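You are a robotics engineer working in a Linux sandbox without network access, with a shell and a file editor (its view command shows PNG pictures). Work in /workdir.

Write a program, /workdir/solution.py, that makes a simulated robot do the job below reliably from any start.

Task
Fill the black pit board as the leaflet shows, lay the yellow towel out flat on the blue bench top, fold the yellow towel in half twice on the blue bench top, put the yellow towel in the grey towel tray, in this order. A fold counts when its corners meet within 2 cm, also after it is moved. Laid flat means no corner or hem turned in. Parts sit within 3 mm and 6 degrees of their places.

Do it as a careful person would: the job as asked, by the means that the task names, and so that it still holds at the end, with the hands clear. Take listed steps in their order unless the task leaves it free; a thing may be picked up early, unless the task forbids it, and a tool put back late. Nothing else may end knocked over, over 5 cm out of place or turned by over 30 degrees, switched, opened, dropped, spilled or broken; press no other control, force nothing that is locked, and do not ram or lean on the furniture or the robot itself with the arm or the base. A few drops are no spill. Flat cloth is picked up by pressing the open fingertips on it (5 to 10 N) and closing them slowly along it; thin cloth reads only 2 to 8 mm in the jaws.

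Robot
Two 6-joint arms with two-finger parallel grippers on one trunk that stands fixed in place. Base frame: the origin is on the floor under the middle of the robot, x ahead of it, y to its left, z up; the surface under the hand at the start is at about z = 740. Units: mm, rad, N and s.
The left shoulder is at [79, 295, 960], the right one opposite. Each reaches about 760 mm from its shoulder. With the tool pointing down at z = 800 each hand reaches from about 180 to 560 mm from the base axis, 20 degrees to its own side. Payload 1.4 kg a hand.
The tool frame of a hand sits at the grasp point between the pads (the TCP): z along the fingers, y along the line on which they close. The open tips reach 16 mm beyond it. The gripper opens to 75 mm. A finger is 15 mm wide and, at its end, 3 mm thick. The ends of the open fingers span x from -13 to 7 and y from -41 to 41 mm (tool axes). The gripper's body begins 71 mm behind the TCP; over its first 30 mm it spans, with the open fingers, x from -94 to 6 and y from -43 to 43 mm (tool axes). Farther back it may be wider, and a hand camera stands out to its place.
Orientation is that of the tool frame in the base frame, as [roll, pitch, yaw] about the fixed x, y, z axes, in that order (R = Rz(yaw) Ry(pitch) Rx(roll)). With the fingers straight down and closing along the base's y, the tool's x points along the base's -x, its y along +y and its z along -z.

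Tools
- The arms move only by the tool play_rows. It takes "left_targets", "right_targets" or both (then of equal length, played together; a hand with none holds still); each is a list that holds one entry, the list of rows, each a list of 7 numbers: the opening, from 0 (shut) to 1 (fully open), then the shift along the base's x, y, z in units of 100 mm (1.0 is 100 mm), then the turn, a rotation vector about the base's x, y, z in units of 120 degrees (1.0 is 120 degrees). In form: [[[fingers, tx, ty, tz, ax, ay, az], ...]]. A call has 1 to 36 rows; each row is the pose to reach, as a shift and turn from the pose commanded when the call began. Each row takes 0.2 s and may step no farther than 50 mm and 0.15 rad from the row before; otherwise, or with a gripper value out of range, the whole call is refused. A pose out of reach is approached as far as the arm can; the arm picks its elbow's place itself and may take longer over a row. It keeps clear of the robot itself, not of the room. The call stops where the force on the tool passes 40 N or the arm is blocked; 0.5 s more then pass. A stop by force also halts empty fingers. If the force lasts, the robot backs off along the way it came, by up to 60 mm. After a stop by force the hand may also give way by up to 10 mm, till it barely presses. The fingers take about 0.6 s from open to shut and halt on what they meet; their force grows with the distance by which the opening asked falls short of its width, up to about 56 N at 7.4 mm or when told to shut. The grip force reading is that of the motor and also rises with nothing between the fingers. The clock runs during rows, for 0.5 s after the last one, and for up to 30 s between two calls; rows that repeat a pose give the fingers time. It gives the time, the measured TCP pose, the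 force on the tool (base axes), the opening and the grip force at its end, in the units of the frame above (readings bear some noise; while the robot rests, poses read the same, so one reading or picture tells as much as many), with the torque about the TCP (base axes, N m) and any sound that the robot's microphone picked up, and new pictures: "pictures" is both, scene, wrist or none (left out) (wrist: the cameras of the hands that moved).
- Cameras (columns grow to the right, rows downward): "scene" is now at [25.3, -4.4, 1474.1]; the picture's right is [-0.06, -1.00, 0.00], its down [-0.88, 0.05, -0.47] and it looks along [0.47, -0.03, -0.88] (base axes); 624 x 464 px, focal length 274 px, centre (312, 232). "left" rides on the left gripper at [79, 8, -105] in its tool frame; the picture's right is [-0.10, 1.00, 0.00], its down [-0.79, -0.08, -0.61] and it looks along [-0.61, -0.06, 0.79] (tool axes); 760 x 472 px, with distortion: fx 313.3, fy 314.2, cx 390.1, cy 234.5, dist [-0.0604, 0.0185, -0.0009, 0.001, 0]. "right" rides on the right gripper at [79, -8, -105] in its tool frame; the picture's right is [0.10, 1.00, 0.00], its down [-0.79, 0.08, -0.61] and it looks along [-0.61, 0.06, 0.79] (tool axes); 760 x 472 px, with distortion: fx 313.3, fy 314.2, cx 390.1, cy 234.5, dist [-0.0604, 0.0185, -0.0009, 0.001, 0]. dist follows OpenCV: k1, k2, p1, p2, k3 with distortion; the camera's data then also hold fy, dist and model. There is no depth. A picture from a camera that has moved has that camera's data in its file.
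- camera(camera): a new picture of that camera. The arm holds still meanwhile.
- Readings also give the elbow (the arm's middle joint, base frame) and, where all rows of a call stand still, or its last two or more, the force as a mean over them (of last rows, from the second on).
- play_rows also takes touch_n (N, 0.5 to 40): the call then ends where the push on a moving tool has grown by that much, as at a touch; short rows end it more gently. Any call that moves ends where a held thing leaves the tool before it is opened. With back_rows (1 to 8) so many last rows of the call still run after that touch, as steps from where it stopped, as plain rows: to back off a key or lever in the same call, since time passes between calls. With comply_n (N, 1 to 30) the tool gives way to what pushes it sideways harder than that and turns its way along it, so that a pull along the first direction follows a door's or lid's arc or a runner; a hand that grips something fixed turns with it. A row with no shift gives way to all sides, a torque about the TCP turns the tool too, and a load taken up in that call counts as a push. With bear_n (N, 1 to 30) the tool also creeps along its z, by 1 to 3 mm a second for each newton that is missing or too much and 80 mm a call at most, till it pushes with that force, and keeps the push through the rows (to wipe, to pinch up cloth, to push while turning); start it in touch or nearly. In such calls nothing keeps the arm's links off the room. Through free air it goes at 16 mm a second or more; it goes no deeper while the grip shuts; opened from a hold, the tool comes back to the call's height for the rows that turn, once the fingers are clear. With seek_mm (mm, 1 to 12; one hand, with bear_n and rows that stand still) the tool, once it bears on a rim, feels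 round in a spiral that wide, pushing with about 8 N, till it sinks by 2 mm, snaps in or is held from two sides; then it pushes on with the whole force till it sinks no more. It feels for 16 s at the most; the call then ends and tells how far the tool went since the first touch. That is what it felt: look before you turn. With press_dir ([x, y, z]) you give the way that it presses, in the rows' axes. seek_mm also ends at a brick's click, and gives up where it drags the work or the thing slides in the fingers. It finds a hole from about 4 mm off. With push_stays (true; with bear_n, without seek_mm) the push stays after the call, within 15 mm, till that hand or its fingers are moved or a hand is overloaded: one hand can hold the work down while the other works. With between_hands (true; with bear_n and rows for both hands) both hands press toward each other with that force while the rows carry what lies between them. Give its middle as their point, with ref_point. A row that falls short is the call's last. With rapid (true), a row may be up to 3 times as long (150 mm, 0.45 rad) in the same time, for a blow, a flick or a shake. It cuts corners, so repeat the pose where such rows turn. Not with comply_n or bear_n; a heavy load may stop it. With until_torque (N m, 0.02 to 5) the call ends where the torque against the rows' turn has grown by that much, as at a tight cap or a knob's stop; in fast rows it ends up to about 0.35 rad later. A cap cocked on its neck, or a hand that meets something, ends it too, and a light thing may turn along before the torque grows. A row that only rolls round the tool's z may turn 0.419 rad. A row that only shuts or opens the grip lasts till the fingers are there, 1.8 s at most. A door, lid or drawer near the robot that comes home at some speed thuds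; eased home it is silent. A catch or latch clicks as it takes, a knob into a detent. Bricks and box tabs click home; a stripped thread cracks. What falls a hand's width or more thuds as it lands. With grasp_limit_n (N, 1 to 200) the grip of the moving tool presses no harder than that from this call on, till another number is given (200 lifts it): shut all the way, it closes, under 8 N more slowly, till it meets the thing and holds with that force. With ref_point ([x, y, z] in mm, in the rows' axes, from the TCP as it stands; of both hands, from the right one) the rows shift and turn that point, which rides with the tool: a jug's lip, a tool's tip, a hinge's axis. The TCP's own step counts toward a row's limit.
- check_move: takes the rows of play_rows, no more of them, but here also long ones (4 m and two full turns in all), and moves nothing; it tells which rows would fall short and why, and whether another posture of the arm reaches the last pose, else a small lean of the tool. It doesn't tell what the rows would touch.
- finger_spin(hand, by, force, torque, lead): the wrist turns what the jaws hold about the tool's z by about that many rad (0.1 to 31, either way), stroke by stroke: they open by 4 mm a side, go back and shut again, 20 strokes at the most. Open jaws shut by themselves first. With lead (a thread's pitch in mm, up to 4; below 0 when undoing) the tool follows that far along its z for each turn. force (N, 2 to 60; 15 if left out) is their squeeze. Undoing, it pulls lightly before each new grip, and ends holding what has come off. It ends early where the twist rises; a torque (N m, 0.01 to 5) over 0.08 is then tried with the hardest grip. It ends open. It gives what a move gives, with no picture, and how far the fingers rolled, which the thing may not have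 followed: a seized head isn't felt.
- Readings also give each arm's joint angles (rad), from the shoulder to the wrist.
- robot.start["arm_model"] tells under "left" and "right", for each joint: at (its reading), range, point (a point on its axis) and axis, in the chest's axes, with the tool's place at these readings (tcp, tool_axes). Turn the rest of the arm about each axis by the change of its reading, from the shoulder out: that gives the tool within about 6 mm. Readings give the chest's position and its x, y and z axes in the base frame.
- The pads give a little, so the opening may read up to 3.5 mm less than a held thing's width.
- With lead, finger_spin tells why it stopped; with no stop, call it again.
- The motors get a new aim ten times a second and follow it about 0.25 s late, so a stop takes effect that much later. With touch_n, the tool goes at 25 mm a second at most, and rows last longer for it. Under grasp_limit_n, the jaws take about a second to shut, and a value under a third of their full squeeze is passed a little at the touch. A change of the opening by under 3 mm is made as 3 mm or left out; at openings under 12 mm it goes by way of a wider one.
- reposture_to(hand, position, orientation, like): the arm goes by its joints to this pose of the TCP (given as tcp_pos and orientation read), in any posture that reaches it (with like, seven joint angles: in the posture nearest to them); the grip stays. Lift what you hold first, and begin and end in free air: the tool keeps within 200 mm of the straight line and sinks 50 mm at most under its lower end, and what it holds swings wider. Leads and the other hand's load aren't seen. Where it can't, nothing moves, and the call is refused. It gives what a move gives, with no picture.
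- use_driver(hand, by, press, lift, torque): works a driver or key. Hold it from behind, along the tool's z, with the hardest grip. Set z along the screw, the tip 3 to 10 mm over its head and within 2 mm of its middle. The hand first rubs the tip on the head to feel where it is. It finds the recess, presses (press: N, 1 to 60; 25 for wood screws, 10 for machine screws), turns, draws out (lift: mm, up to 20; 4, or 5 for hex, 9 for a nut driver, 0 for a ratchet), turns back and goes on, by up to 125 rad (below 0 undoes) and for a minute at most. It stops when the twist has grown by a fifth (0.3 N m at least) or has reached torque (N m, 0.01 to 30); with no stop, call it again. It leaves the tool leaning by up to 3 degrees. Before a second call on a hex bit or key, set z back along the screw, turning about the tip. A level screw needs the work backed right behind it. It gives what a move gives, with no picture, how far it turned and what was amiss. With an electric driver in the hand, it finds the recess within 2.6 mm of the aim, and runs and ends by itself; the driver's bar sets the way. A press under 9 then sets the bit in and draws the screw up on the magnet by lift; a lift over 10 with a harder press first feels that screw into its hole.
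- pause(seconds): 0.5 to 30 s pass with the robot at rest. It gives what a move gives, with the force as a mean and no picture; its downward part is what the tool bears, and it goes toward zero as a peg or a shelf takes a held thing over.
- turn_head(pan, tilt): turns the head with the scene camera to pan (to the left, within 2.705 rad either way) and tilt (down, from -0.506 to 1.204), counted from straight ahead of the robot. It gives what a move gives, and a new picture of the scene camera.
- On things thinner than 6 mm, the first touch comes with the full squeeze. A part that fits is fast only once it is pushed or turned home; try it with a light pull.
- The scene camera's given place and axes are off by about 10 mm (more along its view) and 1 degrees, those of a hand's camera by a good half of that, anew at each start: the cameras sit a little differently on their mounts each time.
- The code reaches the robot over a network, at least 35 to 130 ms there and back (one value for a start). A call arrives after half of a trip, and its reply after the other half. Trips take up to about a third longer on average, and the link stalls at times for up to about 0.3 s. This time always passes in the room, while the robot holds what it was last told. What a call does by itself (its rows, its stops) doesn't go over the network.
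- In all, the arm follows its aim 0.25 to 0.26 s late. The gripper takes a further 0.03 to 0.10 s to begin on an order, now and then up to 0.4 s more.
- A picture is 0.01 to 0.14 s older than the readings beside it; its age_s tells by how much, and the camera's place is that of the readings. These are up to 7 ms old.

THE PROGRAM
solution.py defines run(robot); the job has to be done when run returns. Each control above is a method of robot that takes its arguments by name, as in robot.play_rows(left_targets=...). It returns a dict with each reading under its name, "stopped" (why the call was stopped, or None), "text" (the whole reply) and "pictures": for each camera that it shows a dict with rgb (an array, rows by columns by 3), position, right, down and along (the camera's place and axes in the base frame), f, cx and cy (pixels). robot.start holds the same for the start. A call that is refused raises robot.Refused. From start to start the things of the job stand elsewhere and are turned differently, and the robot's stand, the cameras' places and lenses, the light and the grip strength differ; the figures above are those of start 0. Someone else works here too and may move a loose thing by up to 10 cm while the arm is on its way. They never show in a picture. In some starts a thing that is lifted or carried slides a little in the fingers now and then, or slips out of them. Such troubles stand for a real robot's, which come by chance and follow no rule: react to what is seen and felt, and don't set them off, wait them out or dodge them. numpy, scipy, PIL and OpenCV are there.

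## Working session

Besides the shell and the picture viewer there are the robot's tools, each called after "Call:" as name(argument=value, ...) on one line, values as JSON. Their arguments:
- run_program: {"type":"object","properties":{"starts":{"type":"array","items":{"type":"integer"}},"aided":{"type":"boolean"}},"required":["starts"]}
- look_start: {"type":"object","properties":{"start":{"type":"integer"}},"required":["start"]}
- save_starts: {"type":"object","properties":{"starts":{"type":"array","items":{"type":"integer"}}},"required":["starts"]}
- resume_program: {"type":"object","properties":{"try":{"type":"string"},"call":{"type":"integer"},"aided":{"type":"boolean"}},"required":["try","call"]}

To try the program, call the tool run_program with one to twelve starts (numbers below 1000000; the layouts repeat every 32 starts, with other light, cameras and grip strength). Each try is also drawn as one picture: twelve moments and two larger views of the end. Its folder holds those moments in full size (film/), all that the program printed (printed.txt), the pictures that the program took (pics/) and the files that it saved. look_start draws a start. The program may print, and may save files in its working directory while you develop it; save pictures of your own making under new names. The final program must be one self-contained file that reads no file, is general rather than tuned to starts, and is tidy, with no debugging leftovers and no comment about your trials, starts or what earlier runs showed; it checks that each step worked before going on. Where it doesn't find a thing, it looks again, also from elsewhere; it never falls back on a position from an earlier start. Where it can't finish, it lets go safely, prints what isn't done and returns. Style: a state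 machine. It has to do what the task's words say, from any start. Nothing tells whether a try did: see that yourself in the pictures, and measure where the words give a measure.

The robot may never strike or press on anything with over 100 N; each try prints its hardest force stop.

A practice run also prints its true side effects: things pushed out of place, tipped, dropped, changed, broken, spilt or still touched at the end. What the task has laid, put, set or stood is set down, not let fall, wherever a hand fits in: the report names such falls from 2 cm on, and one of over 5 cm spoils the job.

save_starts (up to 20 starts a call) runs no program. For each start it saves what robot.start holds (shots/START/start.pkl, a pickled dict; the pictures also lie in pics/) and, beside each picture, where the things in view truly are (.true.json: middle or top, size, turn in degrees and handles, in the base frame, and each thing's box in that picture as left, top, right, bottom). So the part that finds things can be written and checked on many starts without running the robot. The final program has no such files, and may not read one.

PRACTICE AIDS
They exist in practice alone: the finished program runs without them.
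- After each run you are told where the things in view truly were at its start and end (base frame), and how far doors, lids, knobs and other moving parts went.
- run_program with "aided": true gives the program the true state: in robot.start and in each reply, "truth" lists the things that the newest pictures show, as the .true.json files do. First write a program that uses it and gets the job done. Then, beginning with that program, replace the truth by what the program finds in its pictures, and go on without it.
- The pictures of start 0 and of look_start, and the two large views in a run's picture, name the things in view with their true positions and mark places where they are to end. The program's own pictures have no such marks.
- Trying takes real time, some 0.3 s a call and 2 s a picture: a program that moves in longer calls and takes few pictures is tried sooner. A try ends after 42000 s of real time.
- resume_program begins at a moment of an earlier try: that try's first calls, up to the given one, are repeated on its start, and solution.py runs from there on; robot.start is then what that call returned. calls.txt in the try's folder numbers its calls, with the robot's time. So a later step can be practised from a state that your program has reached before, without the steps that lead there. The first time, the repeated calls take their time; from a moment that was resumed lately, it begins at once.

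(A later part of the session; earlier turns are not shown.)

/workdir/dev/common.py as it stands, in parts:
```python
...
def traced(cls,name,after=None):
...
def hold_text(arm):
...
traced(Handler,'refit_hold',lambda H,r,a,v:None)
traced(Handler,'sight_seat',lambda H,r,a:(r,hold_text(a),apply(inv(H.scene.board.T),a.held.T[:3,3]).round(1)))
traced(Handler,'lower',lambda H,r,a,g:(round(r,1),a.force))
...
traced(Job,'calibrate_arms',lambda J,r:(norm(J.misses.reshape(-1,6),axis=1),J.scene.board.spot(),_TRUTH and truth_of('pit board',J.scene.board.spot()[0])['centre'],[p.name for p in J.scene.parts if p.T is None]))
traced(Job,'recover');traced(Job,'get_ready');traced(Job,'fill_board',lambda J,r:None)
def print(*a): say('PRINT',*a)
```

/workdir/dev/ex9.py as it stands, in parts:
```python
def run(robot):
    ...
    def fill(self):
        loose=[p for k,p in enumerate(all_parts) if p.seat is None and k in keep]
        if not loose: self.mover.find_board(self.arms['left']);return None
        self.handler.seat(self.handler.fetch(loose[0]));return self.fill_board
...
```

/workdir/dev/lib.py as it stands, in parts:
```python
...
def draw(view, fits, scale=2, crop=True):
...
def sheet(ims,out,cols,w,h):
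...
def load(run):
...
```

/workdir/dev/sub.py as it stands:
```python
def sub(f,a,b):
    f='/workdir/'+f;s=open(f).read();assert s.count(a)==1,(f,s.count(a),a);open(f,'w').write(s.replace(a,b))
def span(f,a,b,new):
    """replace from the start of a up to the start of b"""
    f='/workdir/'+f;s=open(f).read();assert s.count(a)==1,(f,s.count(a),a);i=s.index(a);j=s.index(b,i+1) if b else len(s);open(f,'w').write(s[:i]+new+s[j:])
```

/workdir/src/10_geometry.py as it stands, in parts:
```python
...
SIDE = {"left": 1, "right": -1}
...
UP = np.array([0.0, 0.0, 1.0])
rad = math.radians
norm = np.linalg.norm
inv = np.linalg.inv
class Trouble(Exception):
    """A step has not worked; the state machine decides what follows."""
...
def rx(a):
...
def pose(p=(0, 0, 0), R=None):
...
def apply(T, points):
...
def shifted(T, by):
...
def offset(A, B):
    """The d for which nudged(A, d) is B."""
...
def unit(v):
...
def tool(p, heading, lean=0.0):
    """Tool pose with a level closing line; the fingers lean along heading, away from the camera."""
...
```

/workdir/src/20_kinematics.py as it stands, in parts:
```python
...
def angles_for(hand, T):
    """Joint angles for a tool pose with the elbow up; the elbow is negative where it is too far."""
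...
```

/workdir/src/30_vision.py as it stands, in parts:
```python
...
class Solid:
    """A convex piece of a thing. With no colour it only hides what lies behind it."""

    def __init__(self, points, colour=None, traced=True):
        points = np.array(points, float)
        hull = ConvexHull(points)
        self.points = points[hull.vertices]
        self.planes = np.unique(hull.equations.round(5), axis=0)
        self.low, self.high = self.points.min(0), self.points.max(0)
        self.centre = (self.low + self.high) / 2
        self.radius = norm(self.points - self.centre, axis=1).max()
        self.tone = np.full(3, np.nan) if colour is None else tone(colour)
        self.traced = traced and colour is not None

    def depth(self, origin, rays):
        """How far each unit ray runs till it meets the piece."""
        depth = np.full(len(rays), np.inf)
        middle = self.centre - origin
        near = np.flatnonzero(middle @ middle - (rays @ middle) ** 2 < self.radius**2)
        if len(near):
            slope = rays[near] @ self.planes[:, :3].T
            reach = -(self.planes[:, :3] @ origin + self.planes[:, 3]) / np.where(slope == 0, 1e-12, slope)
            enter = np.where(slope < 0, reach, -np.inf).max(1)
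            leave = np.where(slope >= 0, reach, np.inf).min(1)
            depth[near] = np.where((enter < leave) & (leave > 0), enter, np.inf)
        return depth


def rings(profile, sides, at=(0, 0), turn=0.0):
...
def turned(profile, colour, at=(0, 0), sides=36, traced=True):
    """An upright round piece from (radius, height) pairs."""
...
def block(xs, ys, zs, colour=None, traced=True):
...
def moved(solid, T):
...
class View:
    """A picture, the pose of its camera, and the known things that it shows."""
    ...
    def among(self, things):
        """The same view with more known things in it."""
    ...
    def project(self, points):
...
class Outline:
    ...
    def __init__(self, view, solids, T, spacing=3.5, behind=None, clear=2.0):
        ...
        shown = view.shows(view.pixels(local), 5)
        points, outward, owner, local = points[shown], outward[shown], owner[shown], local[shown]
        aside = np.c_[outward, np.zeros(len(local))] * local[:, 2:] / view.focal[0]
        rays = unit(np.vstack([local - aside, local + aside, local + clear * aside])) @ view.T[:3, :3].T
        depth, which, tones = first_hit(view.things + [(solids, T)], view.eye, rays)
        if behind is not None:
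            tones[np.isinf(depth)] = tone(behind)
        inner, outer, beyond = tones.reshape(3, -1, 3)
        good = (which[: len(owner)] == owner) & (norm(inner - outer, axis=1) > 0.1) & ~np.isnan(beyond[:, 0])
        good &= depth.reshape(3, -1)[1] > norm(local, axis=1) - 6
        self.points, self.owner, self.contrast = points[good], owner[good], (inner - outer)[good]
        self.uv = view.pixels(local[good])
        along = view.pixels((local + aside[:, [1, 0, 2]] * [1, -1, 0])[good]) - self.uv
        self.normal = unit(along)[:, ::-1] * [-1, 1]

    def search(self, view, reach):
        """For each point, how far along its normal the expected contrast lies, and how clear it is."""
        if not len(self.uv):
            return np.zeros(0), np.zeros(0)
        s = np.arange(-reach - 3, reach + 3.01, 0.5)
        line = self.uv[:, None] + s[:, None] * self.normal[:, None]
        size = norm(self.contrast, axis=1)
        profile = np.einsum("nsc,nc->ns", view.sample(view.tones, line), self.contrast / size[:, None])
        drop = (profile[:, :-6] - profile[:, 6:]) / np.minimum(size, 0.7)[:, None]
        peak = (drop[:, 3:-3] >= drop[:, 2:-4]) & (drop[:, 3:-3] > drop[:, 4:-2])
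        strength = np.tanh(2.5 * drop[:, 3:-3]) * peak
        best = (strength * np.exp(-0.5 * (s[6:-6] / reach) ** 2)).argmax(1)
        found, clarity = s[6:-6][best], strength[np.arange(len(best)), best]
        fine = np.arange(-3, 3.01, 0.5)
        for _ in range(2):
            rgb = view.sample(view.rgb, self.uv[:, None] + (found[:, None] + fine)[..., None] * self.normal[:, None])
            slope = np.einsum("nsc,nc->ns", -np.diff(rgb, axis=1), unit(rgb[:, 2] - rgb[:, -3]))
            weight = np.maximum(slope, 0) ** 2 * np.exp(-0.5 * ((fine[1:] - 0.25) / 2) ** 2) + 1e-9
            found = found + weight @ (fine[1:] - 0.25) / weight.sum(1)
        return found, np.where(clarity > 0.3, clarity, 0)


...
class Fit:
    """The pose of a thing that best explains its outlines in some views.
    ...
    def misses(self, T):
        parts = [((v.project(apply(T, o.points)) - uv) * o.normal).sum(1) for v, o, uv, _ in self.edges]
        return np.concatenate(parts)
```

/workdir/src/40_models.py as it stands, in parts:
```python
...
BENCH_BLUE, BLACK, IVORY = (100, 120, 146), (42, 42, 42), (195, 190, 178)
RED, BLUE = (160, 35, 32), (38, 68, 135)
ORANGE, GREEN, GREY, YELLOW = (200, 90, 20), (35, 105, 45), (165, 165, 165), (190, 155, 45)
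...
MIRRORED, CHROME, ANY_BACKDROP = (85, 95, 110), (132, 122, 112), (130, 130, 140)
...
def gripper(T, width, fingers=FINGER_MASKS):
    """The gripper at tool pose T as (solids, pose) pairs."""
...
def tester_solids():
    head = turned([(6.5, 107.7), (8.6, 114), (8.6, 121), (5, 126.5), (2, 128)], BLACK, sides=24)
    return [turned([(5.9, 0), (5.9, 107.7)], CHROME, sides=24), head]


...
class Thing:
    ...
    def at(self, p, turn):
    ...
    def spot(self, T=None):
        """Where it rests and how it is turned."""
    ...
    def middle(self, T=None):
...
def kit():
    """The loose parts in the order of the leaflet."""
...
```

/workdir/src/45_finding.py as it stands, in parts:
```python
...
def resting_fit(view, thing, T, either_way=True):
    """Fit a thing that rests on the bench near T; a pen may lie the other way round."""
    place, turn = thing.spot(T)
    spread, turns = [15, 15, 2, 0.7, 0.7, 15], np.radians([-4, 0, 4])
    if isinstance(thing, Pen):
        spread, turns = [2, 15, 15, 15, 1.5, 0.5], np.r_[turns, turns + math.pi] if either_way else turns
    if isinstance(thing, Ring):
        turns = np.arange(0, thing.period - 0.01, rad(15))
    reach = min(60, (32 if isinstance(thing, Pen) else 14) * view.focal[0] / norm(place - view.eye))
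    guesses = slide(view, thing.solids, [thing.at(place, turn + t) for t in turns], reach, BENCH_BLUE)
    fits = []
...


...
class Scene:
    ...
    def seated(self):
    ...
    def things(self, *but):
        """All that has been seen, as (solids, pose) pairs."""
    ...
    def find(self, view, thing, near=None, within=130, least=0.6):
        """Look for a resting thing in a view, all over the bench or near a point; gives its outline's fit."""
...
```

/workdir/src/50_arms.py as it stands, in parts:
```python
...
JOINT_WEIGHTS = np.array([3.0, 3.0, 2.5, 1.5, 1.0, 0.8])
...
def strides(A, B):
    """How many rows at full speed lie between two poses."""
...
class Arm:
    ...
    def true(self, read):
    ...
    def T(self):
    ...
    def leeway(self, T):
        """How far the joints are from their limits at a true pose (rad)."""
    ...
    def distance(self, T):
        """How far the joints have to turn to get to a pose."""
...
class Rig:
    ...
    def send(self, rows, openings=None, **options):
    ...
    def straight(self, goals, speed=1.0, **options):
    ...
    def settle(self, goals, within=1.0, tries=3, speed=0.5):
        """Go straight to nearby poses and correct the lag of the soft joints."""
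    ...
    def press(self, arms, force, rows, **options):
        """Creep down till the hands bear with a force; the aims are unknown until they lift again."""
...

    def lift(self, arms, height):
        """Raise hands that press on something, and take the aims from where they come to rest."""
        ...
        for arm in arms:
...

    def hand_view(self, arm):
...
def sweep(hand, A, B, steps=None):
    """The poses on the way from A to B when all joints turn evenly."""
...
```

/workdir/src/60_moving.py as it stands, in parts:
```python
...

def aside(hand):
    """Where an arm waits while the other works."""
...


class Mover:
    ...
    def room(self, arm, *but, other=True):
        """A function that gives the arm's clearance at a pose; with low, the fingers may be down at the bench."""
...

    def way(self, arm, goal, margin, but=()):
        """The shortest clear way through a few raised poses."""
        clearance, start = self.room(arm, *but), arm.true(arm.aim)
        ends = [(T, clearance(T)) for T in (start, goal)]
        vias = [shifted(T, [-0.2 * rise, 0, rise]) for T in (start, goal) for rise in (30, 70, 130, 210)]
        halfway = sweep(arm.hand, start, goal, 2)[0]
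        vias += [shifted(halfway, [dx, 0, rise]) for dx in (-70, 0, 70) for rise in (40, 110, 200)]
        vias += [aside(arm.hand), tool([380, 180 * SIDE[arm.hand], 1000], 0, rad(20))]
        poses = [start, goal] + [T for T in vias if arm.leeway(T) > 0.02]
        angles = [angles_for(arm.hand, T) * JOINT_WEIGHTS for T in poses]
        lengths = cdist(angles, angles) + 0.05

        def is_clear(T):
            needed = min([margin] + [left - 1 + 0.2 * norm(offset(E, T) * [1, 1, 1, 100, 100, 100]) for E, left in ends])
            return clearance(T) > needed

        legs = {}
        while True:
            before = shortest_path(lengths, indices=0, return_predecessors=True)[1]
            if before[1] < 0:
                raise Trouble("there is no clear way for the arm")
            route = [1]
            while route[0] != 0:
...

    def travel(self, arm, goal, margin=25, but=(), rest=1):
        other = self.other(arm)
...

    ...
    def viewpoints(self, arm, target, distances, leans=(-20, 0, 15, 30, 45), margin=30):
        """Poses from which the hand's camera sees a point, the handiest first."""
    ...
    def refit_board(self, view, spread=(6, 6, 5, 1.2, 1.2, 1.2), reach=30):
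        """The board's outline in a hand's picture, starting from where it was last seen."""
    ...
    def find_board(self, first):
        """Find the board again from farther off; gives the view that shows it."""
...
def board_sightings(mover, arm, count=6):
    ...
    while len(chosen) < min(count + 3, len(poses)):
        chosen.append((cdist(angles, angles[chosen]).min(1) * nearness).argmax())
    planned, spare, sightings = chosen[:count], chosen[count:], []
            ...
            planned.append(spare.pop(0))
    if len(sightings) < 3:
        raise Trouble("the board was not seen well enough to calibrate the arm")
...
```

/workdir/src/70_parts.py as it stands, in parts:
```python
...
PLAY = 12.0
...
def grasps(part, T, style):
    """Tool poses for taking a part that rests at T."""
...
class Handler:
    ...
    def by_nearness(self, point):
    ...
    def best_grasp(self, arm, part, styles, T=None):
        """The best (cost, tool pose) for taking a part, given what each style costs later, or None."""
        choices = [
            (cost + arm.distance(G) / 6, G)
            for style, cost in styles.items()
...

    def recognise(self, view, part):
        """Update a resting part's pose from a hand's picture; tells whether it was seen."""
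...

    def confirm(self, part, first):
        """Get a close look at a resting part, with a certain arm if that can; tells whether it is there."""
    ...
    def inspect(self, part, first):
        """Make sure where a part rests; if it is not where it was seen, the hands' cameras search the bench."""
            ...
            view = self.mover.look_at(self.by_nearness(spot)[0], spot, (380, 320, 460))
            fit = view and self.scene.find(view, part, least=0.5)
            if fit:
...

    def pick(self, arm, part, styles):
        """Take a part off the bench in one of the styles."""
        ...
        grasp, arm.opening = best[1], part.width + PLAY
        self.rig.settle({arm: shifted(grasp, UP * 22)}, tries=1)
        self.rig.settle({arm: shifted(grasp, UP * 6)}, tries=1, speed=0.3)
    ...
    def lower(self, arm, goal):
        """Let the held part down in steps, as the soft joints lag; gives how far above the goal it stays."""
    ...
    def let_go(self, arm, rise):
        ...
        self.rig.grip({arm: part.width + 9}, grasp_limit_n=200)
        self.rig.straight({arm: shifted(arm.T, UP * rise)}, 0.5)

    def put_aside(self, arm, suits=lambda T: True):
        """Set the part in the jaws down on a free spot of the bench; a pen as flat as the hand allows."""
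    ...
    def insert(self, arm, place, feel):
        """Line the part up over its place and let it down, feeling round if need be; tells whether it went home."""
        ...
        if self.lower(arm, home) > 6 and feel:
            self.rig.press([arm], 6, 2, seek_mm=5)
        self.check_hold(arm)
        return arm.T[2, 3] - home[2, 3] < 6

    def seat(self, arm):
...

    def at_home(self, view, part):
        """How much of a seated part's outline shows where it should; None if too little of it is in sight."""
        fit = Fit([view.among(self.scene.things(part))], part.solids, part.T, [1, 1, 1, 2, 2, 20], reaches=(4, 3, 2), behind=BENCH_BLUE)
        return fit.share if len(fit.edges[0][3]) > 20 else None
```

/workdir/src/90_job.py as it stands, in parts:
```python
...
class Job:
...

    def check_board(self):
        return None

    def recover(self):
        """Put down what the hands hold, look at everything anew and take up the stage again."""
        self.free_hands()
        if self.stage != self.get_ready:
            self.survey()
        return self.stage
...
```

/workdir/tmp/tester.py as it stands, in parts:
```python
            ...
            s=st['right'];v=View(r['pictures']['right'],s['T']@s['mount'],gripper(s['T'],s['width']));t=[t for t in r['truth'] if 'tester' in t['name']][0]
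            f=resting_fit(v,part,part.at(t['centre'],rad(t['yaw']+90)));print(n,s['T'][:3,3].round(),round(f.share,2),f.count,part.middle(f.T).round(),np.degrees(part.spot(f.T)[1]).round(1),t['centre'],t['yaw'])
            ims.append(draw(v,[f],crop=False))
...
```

```bash
cd /workdir; python - <<'E'
exec(open('dev/sub.py').read())
f='src/70_parts.py'
sub(f,'''"""The best (cost, tool pose) for taking a part, given what each style costs later, or None."""
        choices = [
            (cost + arm.distance(G) / 6, G)''','''"""The best (cost, tool pose, style) for taking a part, given what each style costs later, or None."""
        choices = [
            (cost + arm.distance(G) / 6, G, style)''')
span(f,"    def recognise(self, view, part):","    def confirm(",'''    def recognise(self, view, part, close=False):
        """Update a resting part's pose from a hand's picture; tells whether it was seen."""
        fit = resting_fit(view.among(self.scene.things(part)), part, part.T, not close)
        if not close and (fit.share < 0.75 or fit.count < 30):
            other = self.scene.find(view, part, part.spot()[0], least=0.5)
            fit = other if other and other.share > fit.share else fit
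        if fit.share < 0.5 or fit.count < 25:
            return False
        part.T = fit.T
        return True

''')
span(f,"    def pick(self, arm, part, styles):","        self.rig.settle({arm: shifted(grasp, UP * 22)}",'''    def hover(self, arm, part, styles):
        """Get over a resting part and see that it is still there; gives the pose for taking it."""
        for _ in range(4):
            best = self.best_grasp(arm, part, styles)
            if not best:
                raise Trouble(f"the {part.name} cannot be taken where it lies")
            before = part.middle()
            self.mover.travel(arm, shifted(best[1], UP * 40), margin=20)
            if not self.recognise(self.rig.hand_view(arm), part, close=True):
                self.inspect(part, arm)
            elif norm(part.middle() - before) < 14:
                return min(grasps(part, part.T, best[2]), key=lambda G: strides(G, best[1]))
        raise Trouble(f"the {part.name} does not keep still")

    def pick(self, arm, part, styles):
        """Take a part off the bench in one of the styles."""
        arm.opening = part.width + PLAY + 8
        grasp = self.hover(arm, part, styles)
        arm.opening = part.width + PLAY
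''')
sub(f,'''            self.rig.press([arm], 6, 2, seek_mm=5)
''','''            self.rig.press([arm], 6, 2, seek_mm=5)
            self.rig.ease_off(arm)
            self.lower(arm, home)
''')
sub(f,'''        self.rig.straight({arm: shifted(arm.T, UP * rise)}, 0.5)

    def put_aside''','''        self.rig.settle({arm: shifted(arm.T, UP * rise)}, within=10, tries=2)

    def put_aside''')
sub('src/50_arms.py','''    def lift(self, arms, height):''','''    def ease_off(self, arm):
        """Take the load off a hand that presses, till it begins to rise."""
        height = arm.T[2, 3]
        for _ in range(6):
            if arm.T[2, 3] < height + 1:
                self.send({arm: [shifted(arm.aim, UP * 8)]})
        arm.aim = arm.read

    def lift(self, arms, height):''')
f='src/60_moving.py'
span(f,"    def way(self, arm, goal, margin, but=()):","    def travel(",'''    def way(self, arm, goal, margin, but=()):
        """The shortest clear way through a few raised poses; a tight start or end is left as fast as can be."""
        clearance, start = self.room(arm, *but), arm.true(arm.aim)
        ends = [(T, clearance(T)) for T in (start, goal)]
        vias = [shifted(T, [-0.2 * rise, 0, rise]) for T in (start, goal) for rise in (30, 70, 130, 210)]
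        vias += [shifted(start, UP * 50), start @ pose([0, 0, -50])]
        halfway = sweep(arm.hand, start, goal, 2)[0]
        vias += [shifted(halfway, [dx, 0, rise]) for dx in (-70, 0, 70) for rise in (40, 110, 200)]
        vias += [aside(arm.hand), tool([380, 180 * SIDE[arm.hand], 1000], 0, rad(20))]
        poses = [start, goal] + [T for T in vias if arm.leeway(T) > 0.02]
        for grace in (0, 50):

            def is_clear(T):
                gone = [max(0, norm(offset(E, T) * [1, 1, 1, 100, 100, 100]) - grace) for E, _ in ends]
                return clearance(T) > min(margin, *(left - 1 - grace / 20 + d / 5 for (_, left), d in zip(ends, gone)))

            way = shortest_way(arm.hand, poses, is_clear)
            if way:
                return way
        raise Trouble("there is no clear way for the arm")

''')
sub(f,'''def aside(hand):''','''def shortest_way(hand, poses, is_clear):
    """The poses along the shortest clear route from the first pose to the second, by way of the others."""
    angles = [angles_for(hand, T) * JOINT_WEIGHTS for T in poses]
    lengths, legs = cdist(angles, angles) + 0.05, {}
    while True:
        before = shortest_path(lengths, indices=0, return_predecessors=True)[1]
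        if before[1] < 0:
            return None
        route = [1]
        while route[0] != 0:
            route.insert(0, before[route[0]])
        for leg in zip(route, route[1:]):
            if leg not in legs:
                legs[leg] = sweep(hand, poses[leg[0]], poses[leg[1]])
                if not all(is_clear(T) for T in legs[leg]):
                    lengths[leg] = 0
                    break
        else:
            return [T for leg in zip(route, route[1:]) for T in legs[leg]]


def aside(hand):''')
sub(f,"if len(sightings) < 3:","if len(sightings) < 2:")
sub(f,"cdist(angles, angles[chosen]).min(1) * nearness).argmax())","cdist(angles, angles[chosen]).min(1) * nearness).argmax())") 
sub('tmp/tester.py',"f=resting_fit(v,part,part.at(t['centre'],rad(t['yaw']+90)))","f=resting_fit(v,part,part.at(t['centre'],rad(t['yaw']+90)),s['T'][2,3]>830)")
E
python tmp/tester.py
```

```text
281 [ 389. -389.  860.] 0.32 38 [ 416. -407.  749.] -96.7 [412.0, -402.0, 747.0] -10.0
283 [ 415. -377.  801.] 0.32 49 [ 416. -407.  747.] 86.4 [412.0, -402.0, 747.0] -10.0
285 [ 385. -398.  856.] 0.32 39 [ 418. -409.  748.] -98.7 [412.0, -402.0, 747.0] -10.0
287 [ 416. -379.  800.] 0.3 46 [ 415. -406.  747.] 86.5 [412.0, -402.0, 747.0] -10.0
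289 [ 386. -400.  854.] 0.33 40 [ 417. -408.  749.] -97.2 [412.0, -402.0, 747.0] -10.0
291 [ 415. -378.  800.] 0.31 47 [ 415. -408.  747.] 84.8 [412.0, -402.0, 747.0] -10.0
293 [ 417. -440.  804.] 0.5 58 [ 415. -409.  747.] 87.4 [412.0, -402.0, 747.0] -10.0
259 [ 389. -370.  864.] 0.41 51 [ 407. -386.  747.] 93.3 [416.0, -380.0, 747.0] -2.0
261 [ 403. -353.  800.] 0.25 31 [ 408. -384.  747.] 89.9 [416.0, -380.0, 747.0] -2.0
263 [ 374. -369.  861.] 0.39 48 [ 407. -372.  747.] 93.4 [416.0, -380.0, 747.0] -2.0
265 [ 402. -356.  799.] 0.19 25 [ 408. -383.  747.] 90.4 [416.0, -380.0, 747.0] -2.0
267 [ 376. -372.  858.] 0.39 49 [ 407. -372.  747.] 93.2 [416.0, -380.0, 747.0] -2.0
269 [ 409. -419.  799.] 0.28 39 [ 409. -376.  747.] 86.9 [416.0, -380.0, 747.0] -2.0
271 [ 401. -353.  800.] 0.28 35 [ 408. -385.  747.] 91.6 [416.0, -380.0, 747.0] -2.0
273 [ 375. -369.  861.] 0.4 48 [ 406. -393.  749.] -89.6 [416.0, -380.0, 747.0] -2.0
275 [ 286. -337. 1002.] 0.64 43 [ 407. -393.  748.] -86.9 [416.0, -380.0, 747.0] -2.0
```

View /workdir/tmp/a.png

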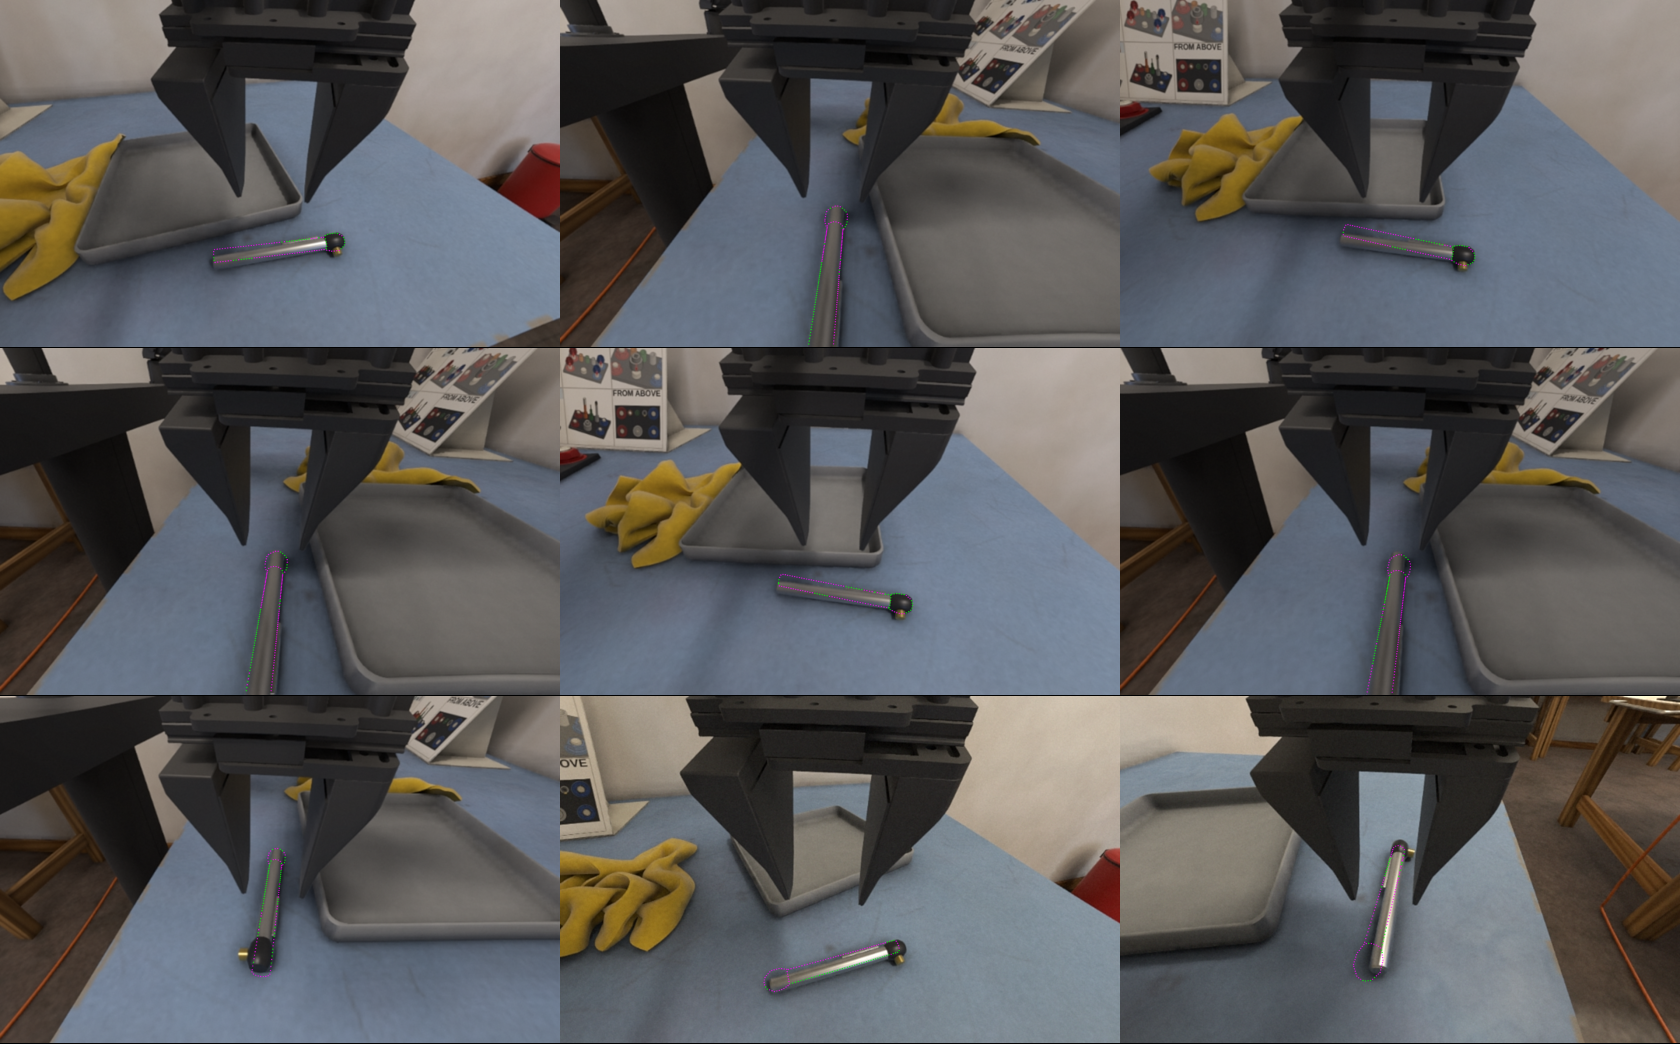

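```bash
cd /workdir; cat > tmp/tester3.py <<'E'
exec(open('/workdir/dev/lib.py').read())
ims=[]
for run,ns in (('014_start101',(281,283,285,293)),('014_start112',(259,261,269,275))):
    L=load(run);part=kit()[7]
    for n in ns:
        c,k,r,st=L[n-1];s=st['right'];v=View(r['pictures']['right'],s['T']@s['mount']);t=[t for t in r['truth'] if 'tester' in t['name']][0]
        u=v.project(t['centre']).astype(int);u=np.clip(u,[110,100],[650,372])
        ims.append(cv2.resize(np.clip(v.rgb[u[1]-100:u[1]+100,u[0]-110:u[0]+110,::-1][::-1,::-1]*1.4,0,255).astype(np.uint8),None,fx=2,fy=2,interpolation=cv2.INTER_NEAREST))
sheet(ims,'tmp/a.png',4,440,400)
E
python tmp/tester3.py
```

```text
(no output)
```

View /workdir/tmp/a.png

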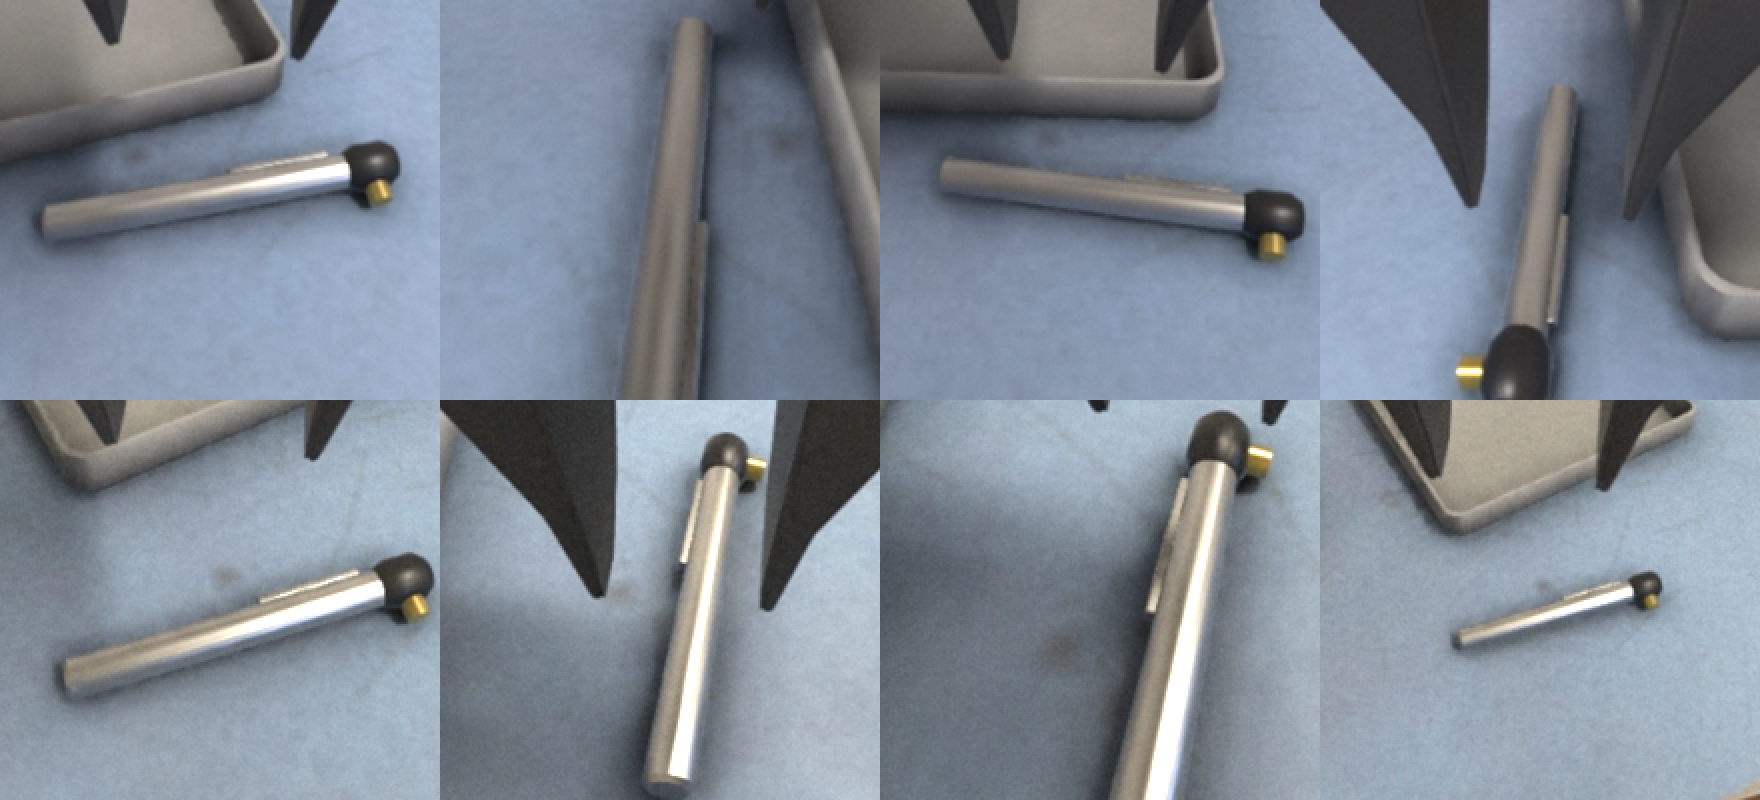

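```bash
cd /workdir; python - <<'E'
exec(open('dev/sub.py').read())
f='src/30_vision.py'
sub(f,'''    """A convex piece of a thing. With no colour it only hides what lies behind it."""

    def __init__(self, points, colour=None, traced=True):''','''    """A convex piece of a thing. With no colour it only hides what lies behind it; a shiny one has vague rims."""

    def __init__(self, points, colour=None, traced=True, shiny=False):''')
sub(f,"        self.traced = traced and colour is not None\n","        self.traced, self.shiny = traced and colour is not None, shiny\n")
sub(f,'''        self.normal = unit(along)[:, ::-1] * [-1, 1]
''','''        self.normal = unit(along)[:, ::-1] * [-1, 1]
        self.shiny = np.isin(self.owner, [id(solid) for solid in solids if solid.shiny])
        self.contrast[self.shiny & (abs(self.contrast[:, 0]) < 0.35), 0] = 0
        self.vagueness = np.where(self.shiny, np.maximum(1.5, 1.1 * view.focal[0] / local[good, 2]), 1.0)
''')
sub(f,"good = (which[: len(owner)] == owner) & (norm(inner - outer, axis=1) > 0.1)","good = (which[: len(owner)] == owner) & (norm(inner - outer, axis=1) > 0.1)")
sub(f,"            found = found + weight @ (fine[1:] - 0.25) / weight.sum(1)","            found = found + ~self.shiny * (weight @ (fine[1:] - 0.25)) / weight.sum(1)")
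sub(f,"size = norm(self.contrast, axis=1)\n","size = norm(self.contrast, axis=1) + 1e-6\n")
sub(f,"/ np.minimum(size, 0.7)[:, None]","/ (np.minimum(size, 0.7) / self.vagueness).clip(0.1)[:, None]")
sub(f,'''        parts = [((v.project(apply(T, o.points)) - uv) * o.normal).sum(1) for v, o, uv, _ in self.edges]
        return np.concatenate(parts)''','''        misses = [(v.project(apply(T, o.points)) - uv) * o.normal / o.vagueness[:, None] for v, o, uv, _ in self.edges]
        return np.vstack(misses).sum(1)''')
span('src/40_models.py',"    return [turned([(5.9, 0), (5.9, 107.7)], CHROME","\n\n\n",'''    barrel = Solid(rings([(5.2, 0.5), (5.2, 107.7)], 24), CHROME, shiny=True)
    clip = Solid(block((-2, 2), (4, 8.5), (63, 101)).points, CHROME, shiny=True)
    nipple = moved(turned([(4, 7), (4, 15)], BRASS, sides=12), pose([0, 0, 117], rx(rad(90))))
    return [barrel, clip, nipple, head]''')
sub('src/40_models.py',"RED, BLUE = (160, 35, 32), (38, 68, 135)","RED, BLUE, BRASS = (160, 35, 32), (38, 68, 135), (150, 120, 50)")
E
cat > tmp/tester.py <<'E'
exec(open('/workdir/dev/lib.py').read())
ims=[]
for run,lo,hi,flip in (('014_start101',277,293,180),('014_start112',256,275,180)):
    L=load(run);part=kit()[7]
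    for n,(c,k,r,st) in enumerate(L,1):
        if lo<=n<=hi and c=='camera' and 'right' in r['pictures']:
            s=st['right'];v=View(r['pictures']['right'],s['T']@s['mount'],gripper(s['T'],s['width']));t=[t for t in r['truth'] if 'tester' in t['name']][0]
            far=s['T'][2,3]>830
            f=resting_fit(v,part,part.at(t['centre'],rad(t['yaw']+90+flip*(not far))),far);print(n,s['T'][2,3].round(),round(f.share,2),f.count,part.middle(f.T).round(),np.degrees(part.spot(f.T)[1]).round(1),end=' | ')
            ims.append(draw(v,[f]))
sheet(ims[:18],'tmp/a.png',6,280,260)
E
python tmp/tester.py
```

```text
281 860.0 0.51 65 [ 414. -407.  749.] -94.0 | 283 801.0 1.0 130 [ 415. -406.  743.] -93.7 | 285 856.0 0.65 86 [ 414. -409.  748.] -93.9 | 287 800.0 1.0 130 [ 415. -404.  744.] -93.5 | 289 854.0 0.66 88 [ 414. -408.  748.] -93.9 | 291 800.0 1.0 131 [ 415. -404.  744.] -93.6 | 293 804.0 0.87 116 [ 413. -408.  745.] -93.4 | 259 864.0 0.47 61 [ 407. -395.  747.] -88.0 | 261 800.0 0.81 100 [ 405. -394.  747.] -87.6 | 263 861.0 0.46 57 [ 406. -394.  748.] -89.0 | 265 799.0 0.44 57 [ 406. -389.  747.] -90.8 | 267 858.0 0.54 71 [ 405. -393.  750.] -89.4 | 269 799.0 0.75 117 [ 404. -396.  743.] -87.9 | 271 800.0 0.81 102 [ 405. -394.  747.] -87.5 | 273 861.0 0.51 66 [ 405. -393.  749.] -89.0 | 275 1002.0 0.79 58 [ 406. -395.  747.] -88.2 | 
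```

View /workdir/tmp/a.png

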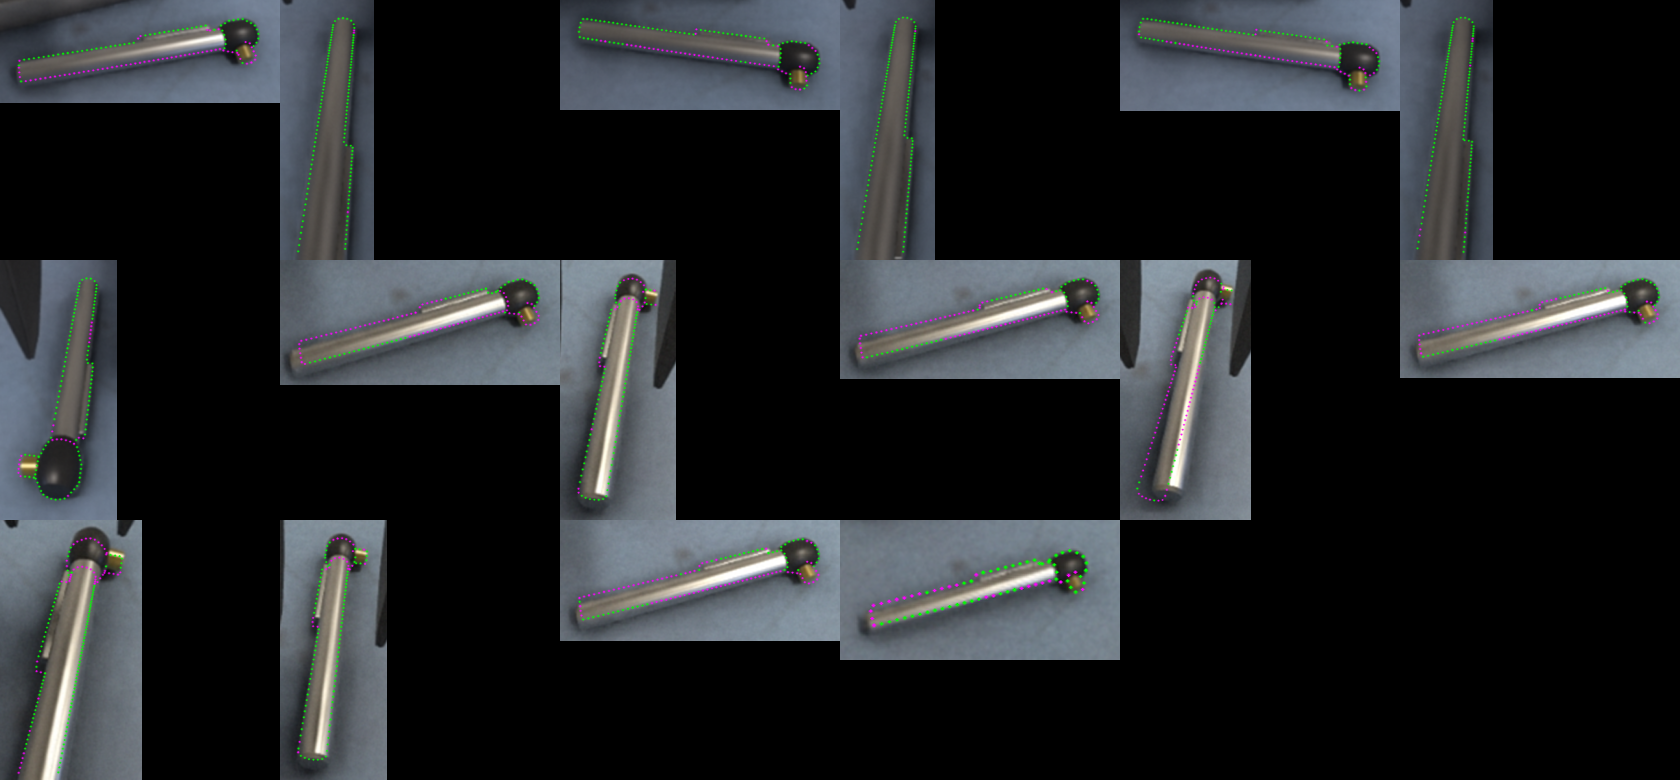

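```bash
cd /workdir; python - <<'E'
exec(open('dev/sub.py').read())
sub('src/40_models.py',"rings([(5.2, 0.5), (5.2, 107.7)], 24)","rings([(4.9, 0.5), (4.9, 107.7)], 24)")
sub('src/45_finding.py',"spread, turns = [2, 15, 15, 15, 1.5, 0.5]","spread, turns = [1, 15, 15, 15, 1.0, 0.5]")
f='src/70_parts.py'
sub(f,"other = self.scene.find(view, part, part.spot()[0], least=0.5)","other = self.scene.find(view, part, part.spot()[0], least=0.45)")
sub(f,"if fit.share < 0.5 or fit.count < 25:","if fit.share < 0.4 or fit.count < 25:")
sub(f,"fit = view and self.scene.find(view, part, least=0.5)","fit = view and self.scene.find(view, part, least=0.45)")
span(f,"    def at_home(self, view, part):",None,'''    def at_home(self, view, part):
        """How much of a seated part's outline shows where it should; None if too little of it is in sight."""
        view = view.among(self.scene.things(part))
        fit = Fit([view], part.solids, part.T, [1, 1, 1, 2, 2, 20], reaches=(4, 3, 2), behind=BENCH_BLUE)
        return fit.share if len(fit.edges[0][3]) > 20 else None

    def astray(self, parts):
        """Those of the parts, thought seated, that no view of the board shows in their places."""
        board, doubts = self.scene.board, {part: [] for part in parts}
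        arm = self.by_nearness(board.middle())[0]
        self.mover.find_board(arm)
        seen_from = []
        for T in self.mover.viewpoints(arm, board.middle(), (260, 320, 380), margin=50):
            if doubts and len(seen_from) < 4 and all(strides(T, other) > 4 for other in seen_from):
                seen_from.append(T)
                self.mover.travel(arm, T)
                view = self.rig.hand_view(arm)
                fit = self.mover.refit_board(view)
                if fit:
                    board.T = fit.T
                    shares = {part: self.at_home(view, part) for part in doubts}
                    doubts = {part: doubts[part] + [s] * (s is not None) for part, s in shares.items() if (s or 0) < 0.4}
        return [part for part, shares in doubts.items() if len(shares) > 1]
''')
span('src/90_job.py',"    def check_board(self):","    def recover(",'''    def check_board(self):
        for part in self.handler.astray(self.scene.seated()):
            part.seat = part.T = None
        if len(self.scene.seated()) < len(self.scene.parts):
            raise Trouble("a part is not in its place")
        return None

''')
sub('dev/common.py',"traced(Job,'recover')","traced(Handler,'astray',lambda H,r,p:[q.name for q in r]);traced(Handler,'at_home',lambda H,r,v,p:None if r is None or r>.6 else (p.name,round(r,2)));traced(Job,'recover')")
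sub('dev/common.py',"traced(Handler,'sight_seat',lambda H,r,a:(r,hold_text(a),apply(inv(H.scene.board.T),a.held.T[:3,3]).round(1)))","traced(Handler,'sight_seat',lambda H,r,a:(r,hold_text(a),apply(inv(H.scene.board.T),a.held.T[:3,3]).round(1)))")
sub('dev/ex9.py',"if not loose: self.mover.find_board(self.arms['left']);return None","if not loose: self.handler.astray(self.scene.seated());return None")
E
dev/build.sh dev/hook.py dev/common.py dev/ex9.py; timeout 500 python dev/mock.py 27 2>&1 | tail -3; grep -E "TROUBLE|Error|astray|File" tmp/mock_start27/log.txt | head
```

```text
sim time 296 pictures 90 [np.float64(1.6), np.float64(1.5), np.float64(1.5), np.float64(1.4), np.float64(1.5), np.float64(2.5), np.float64(2.0), np.float64(2.1)]
  60 295.9 #259 astray []
```

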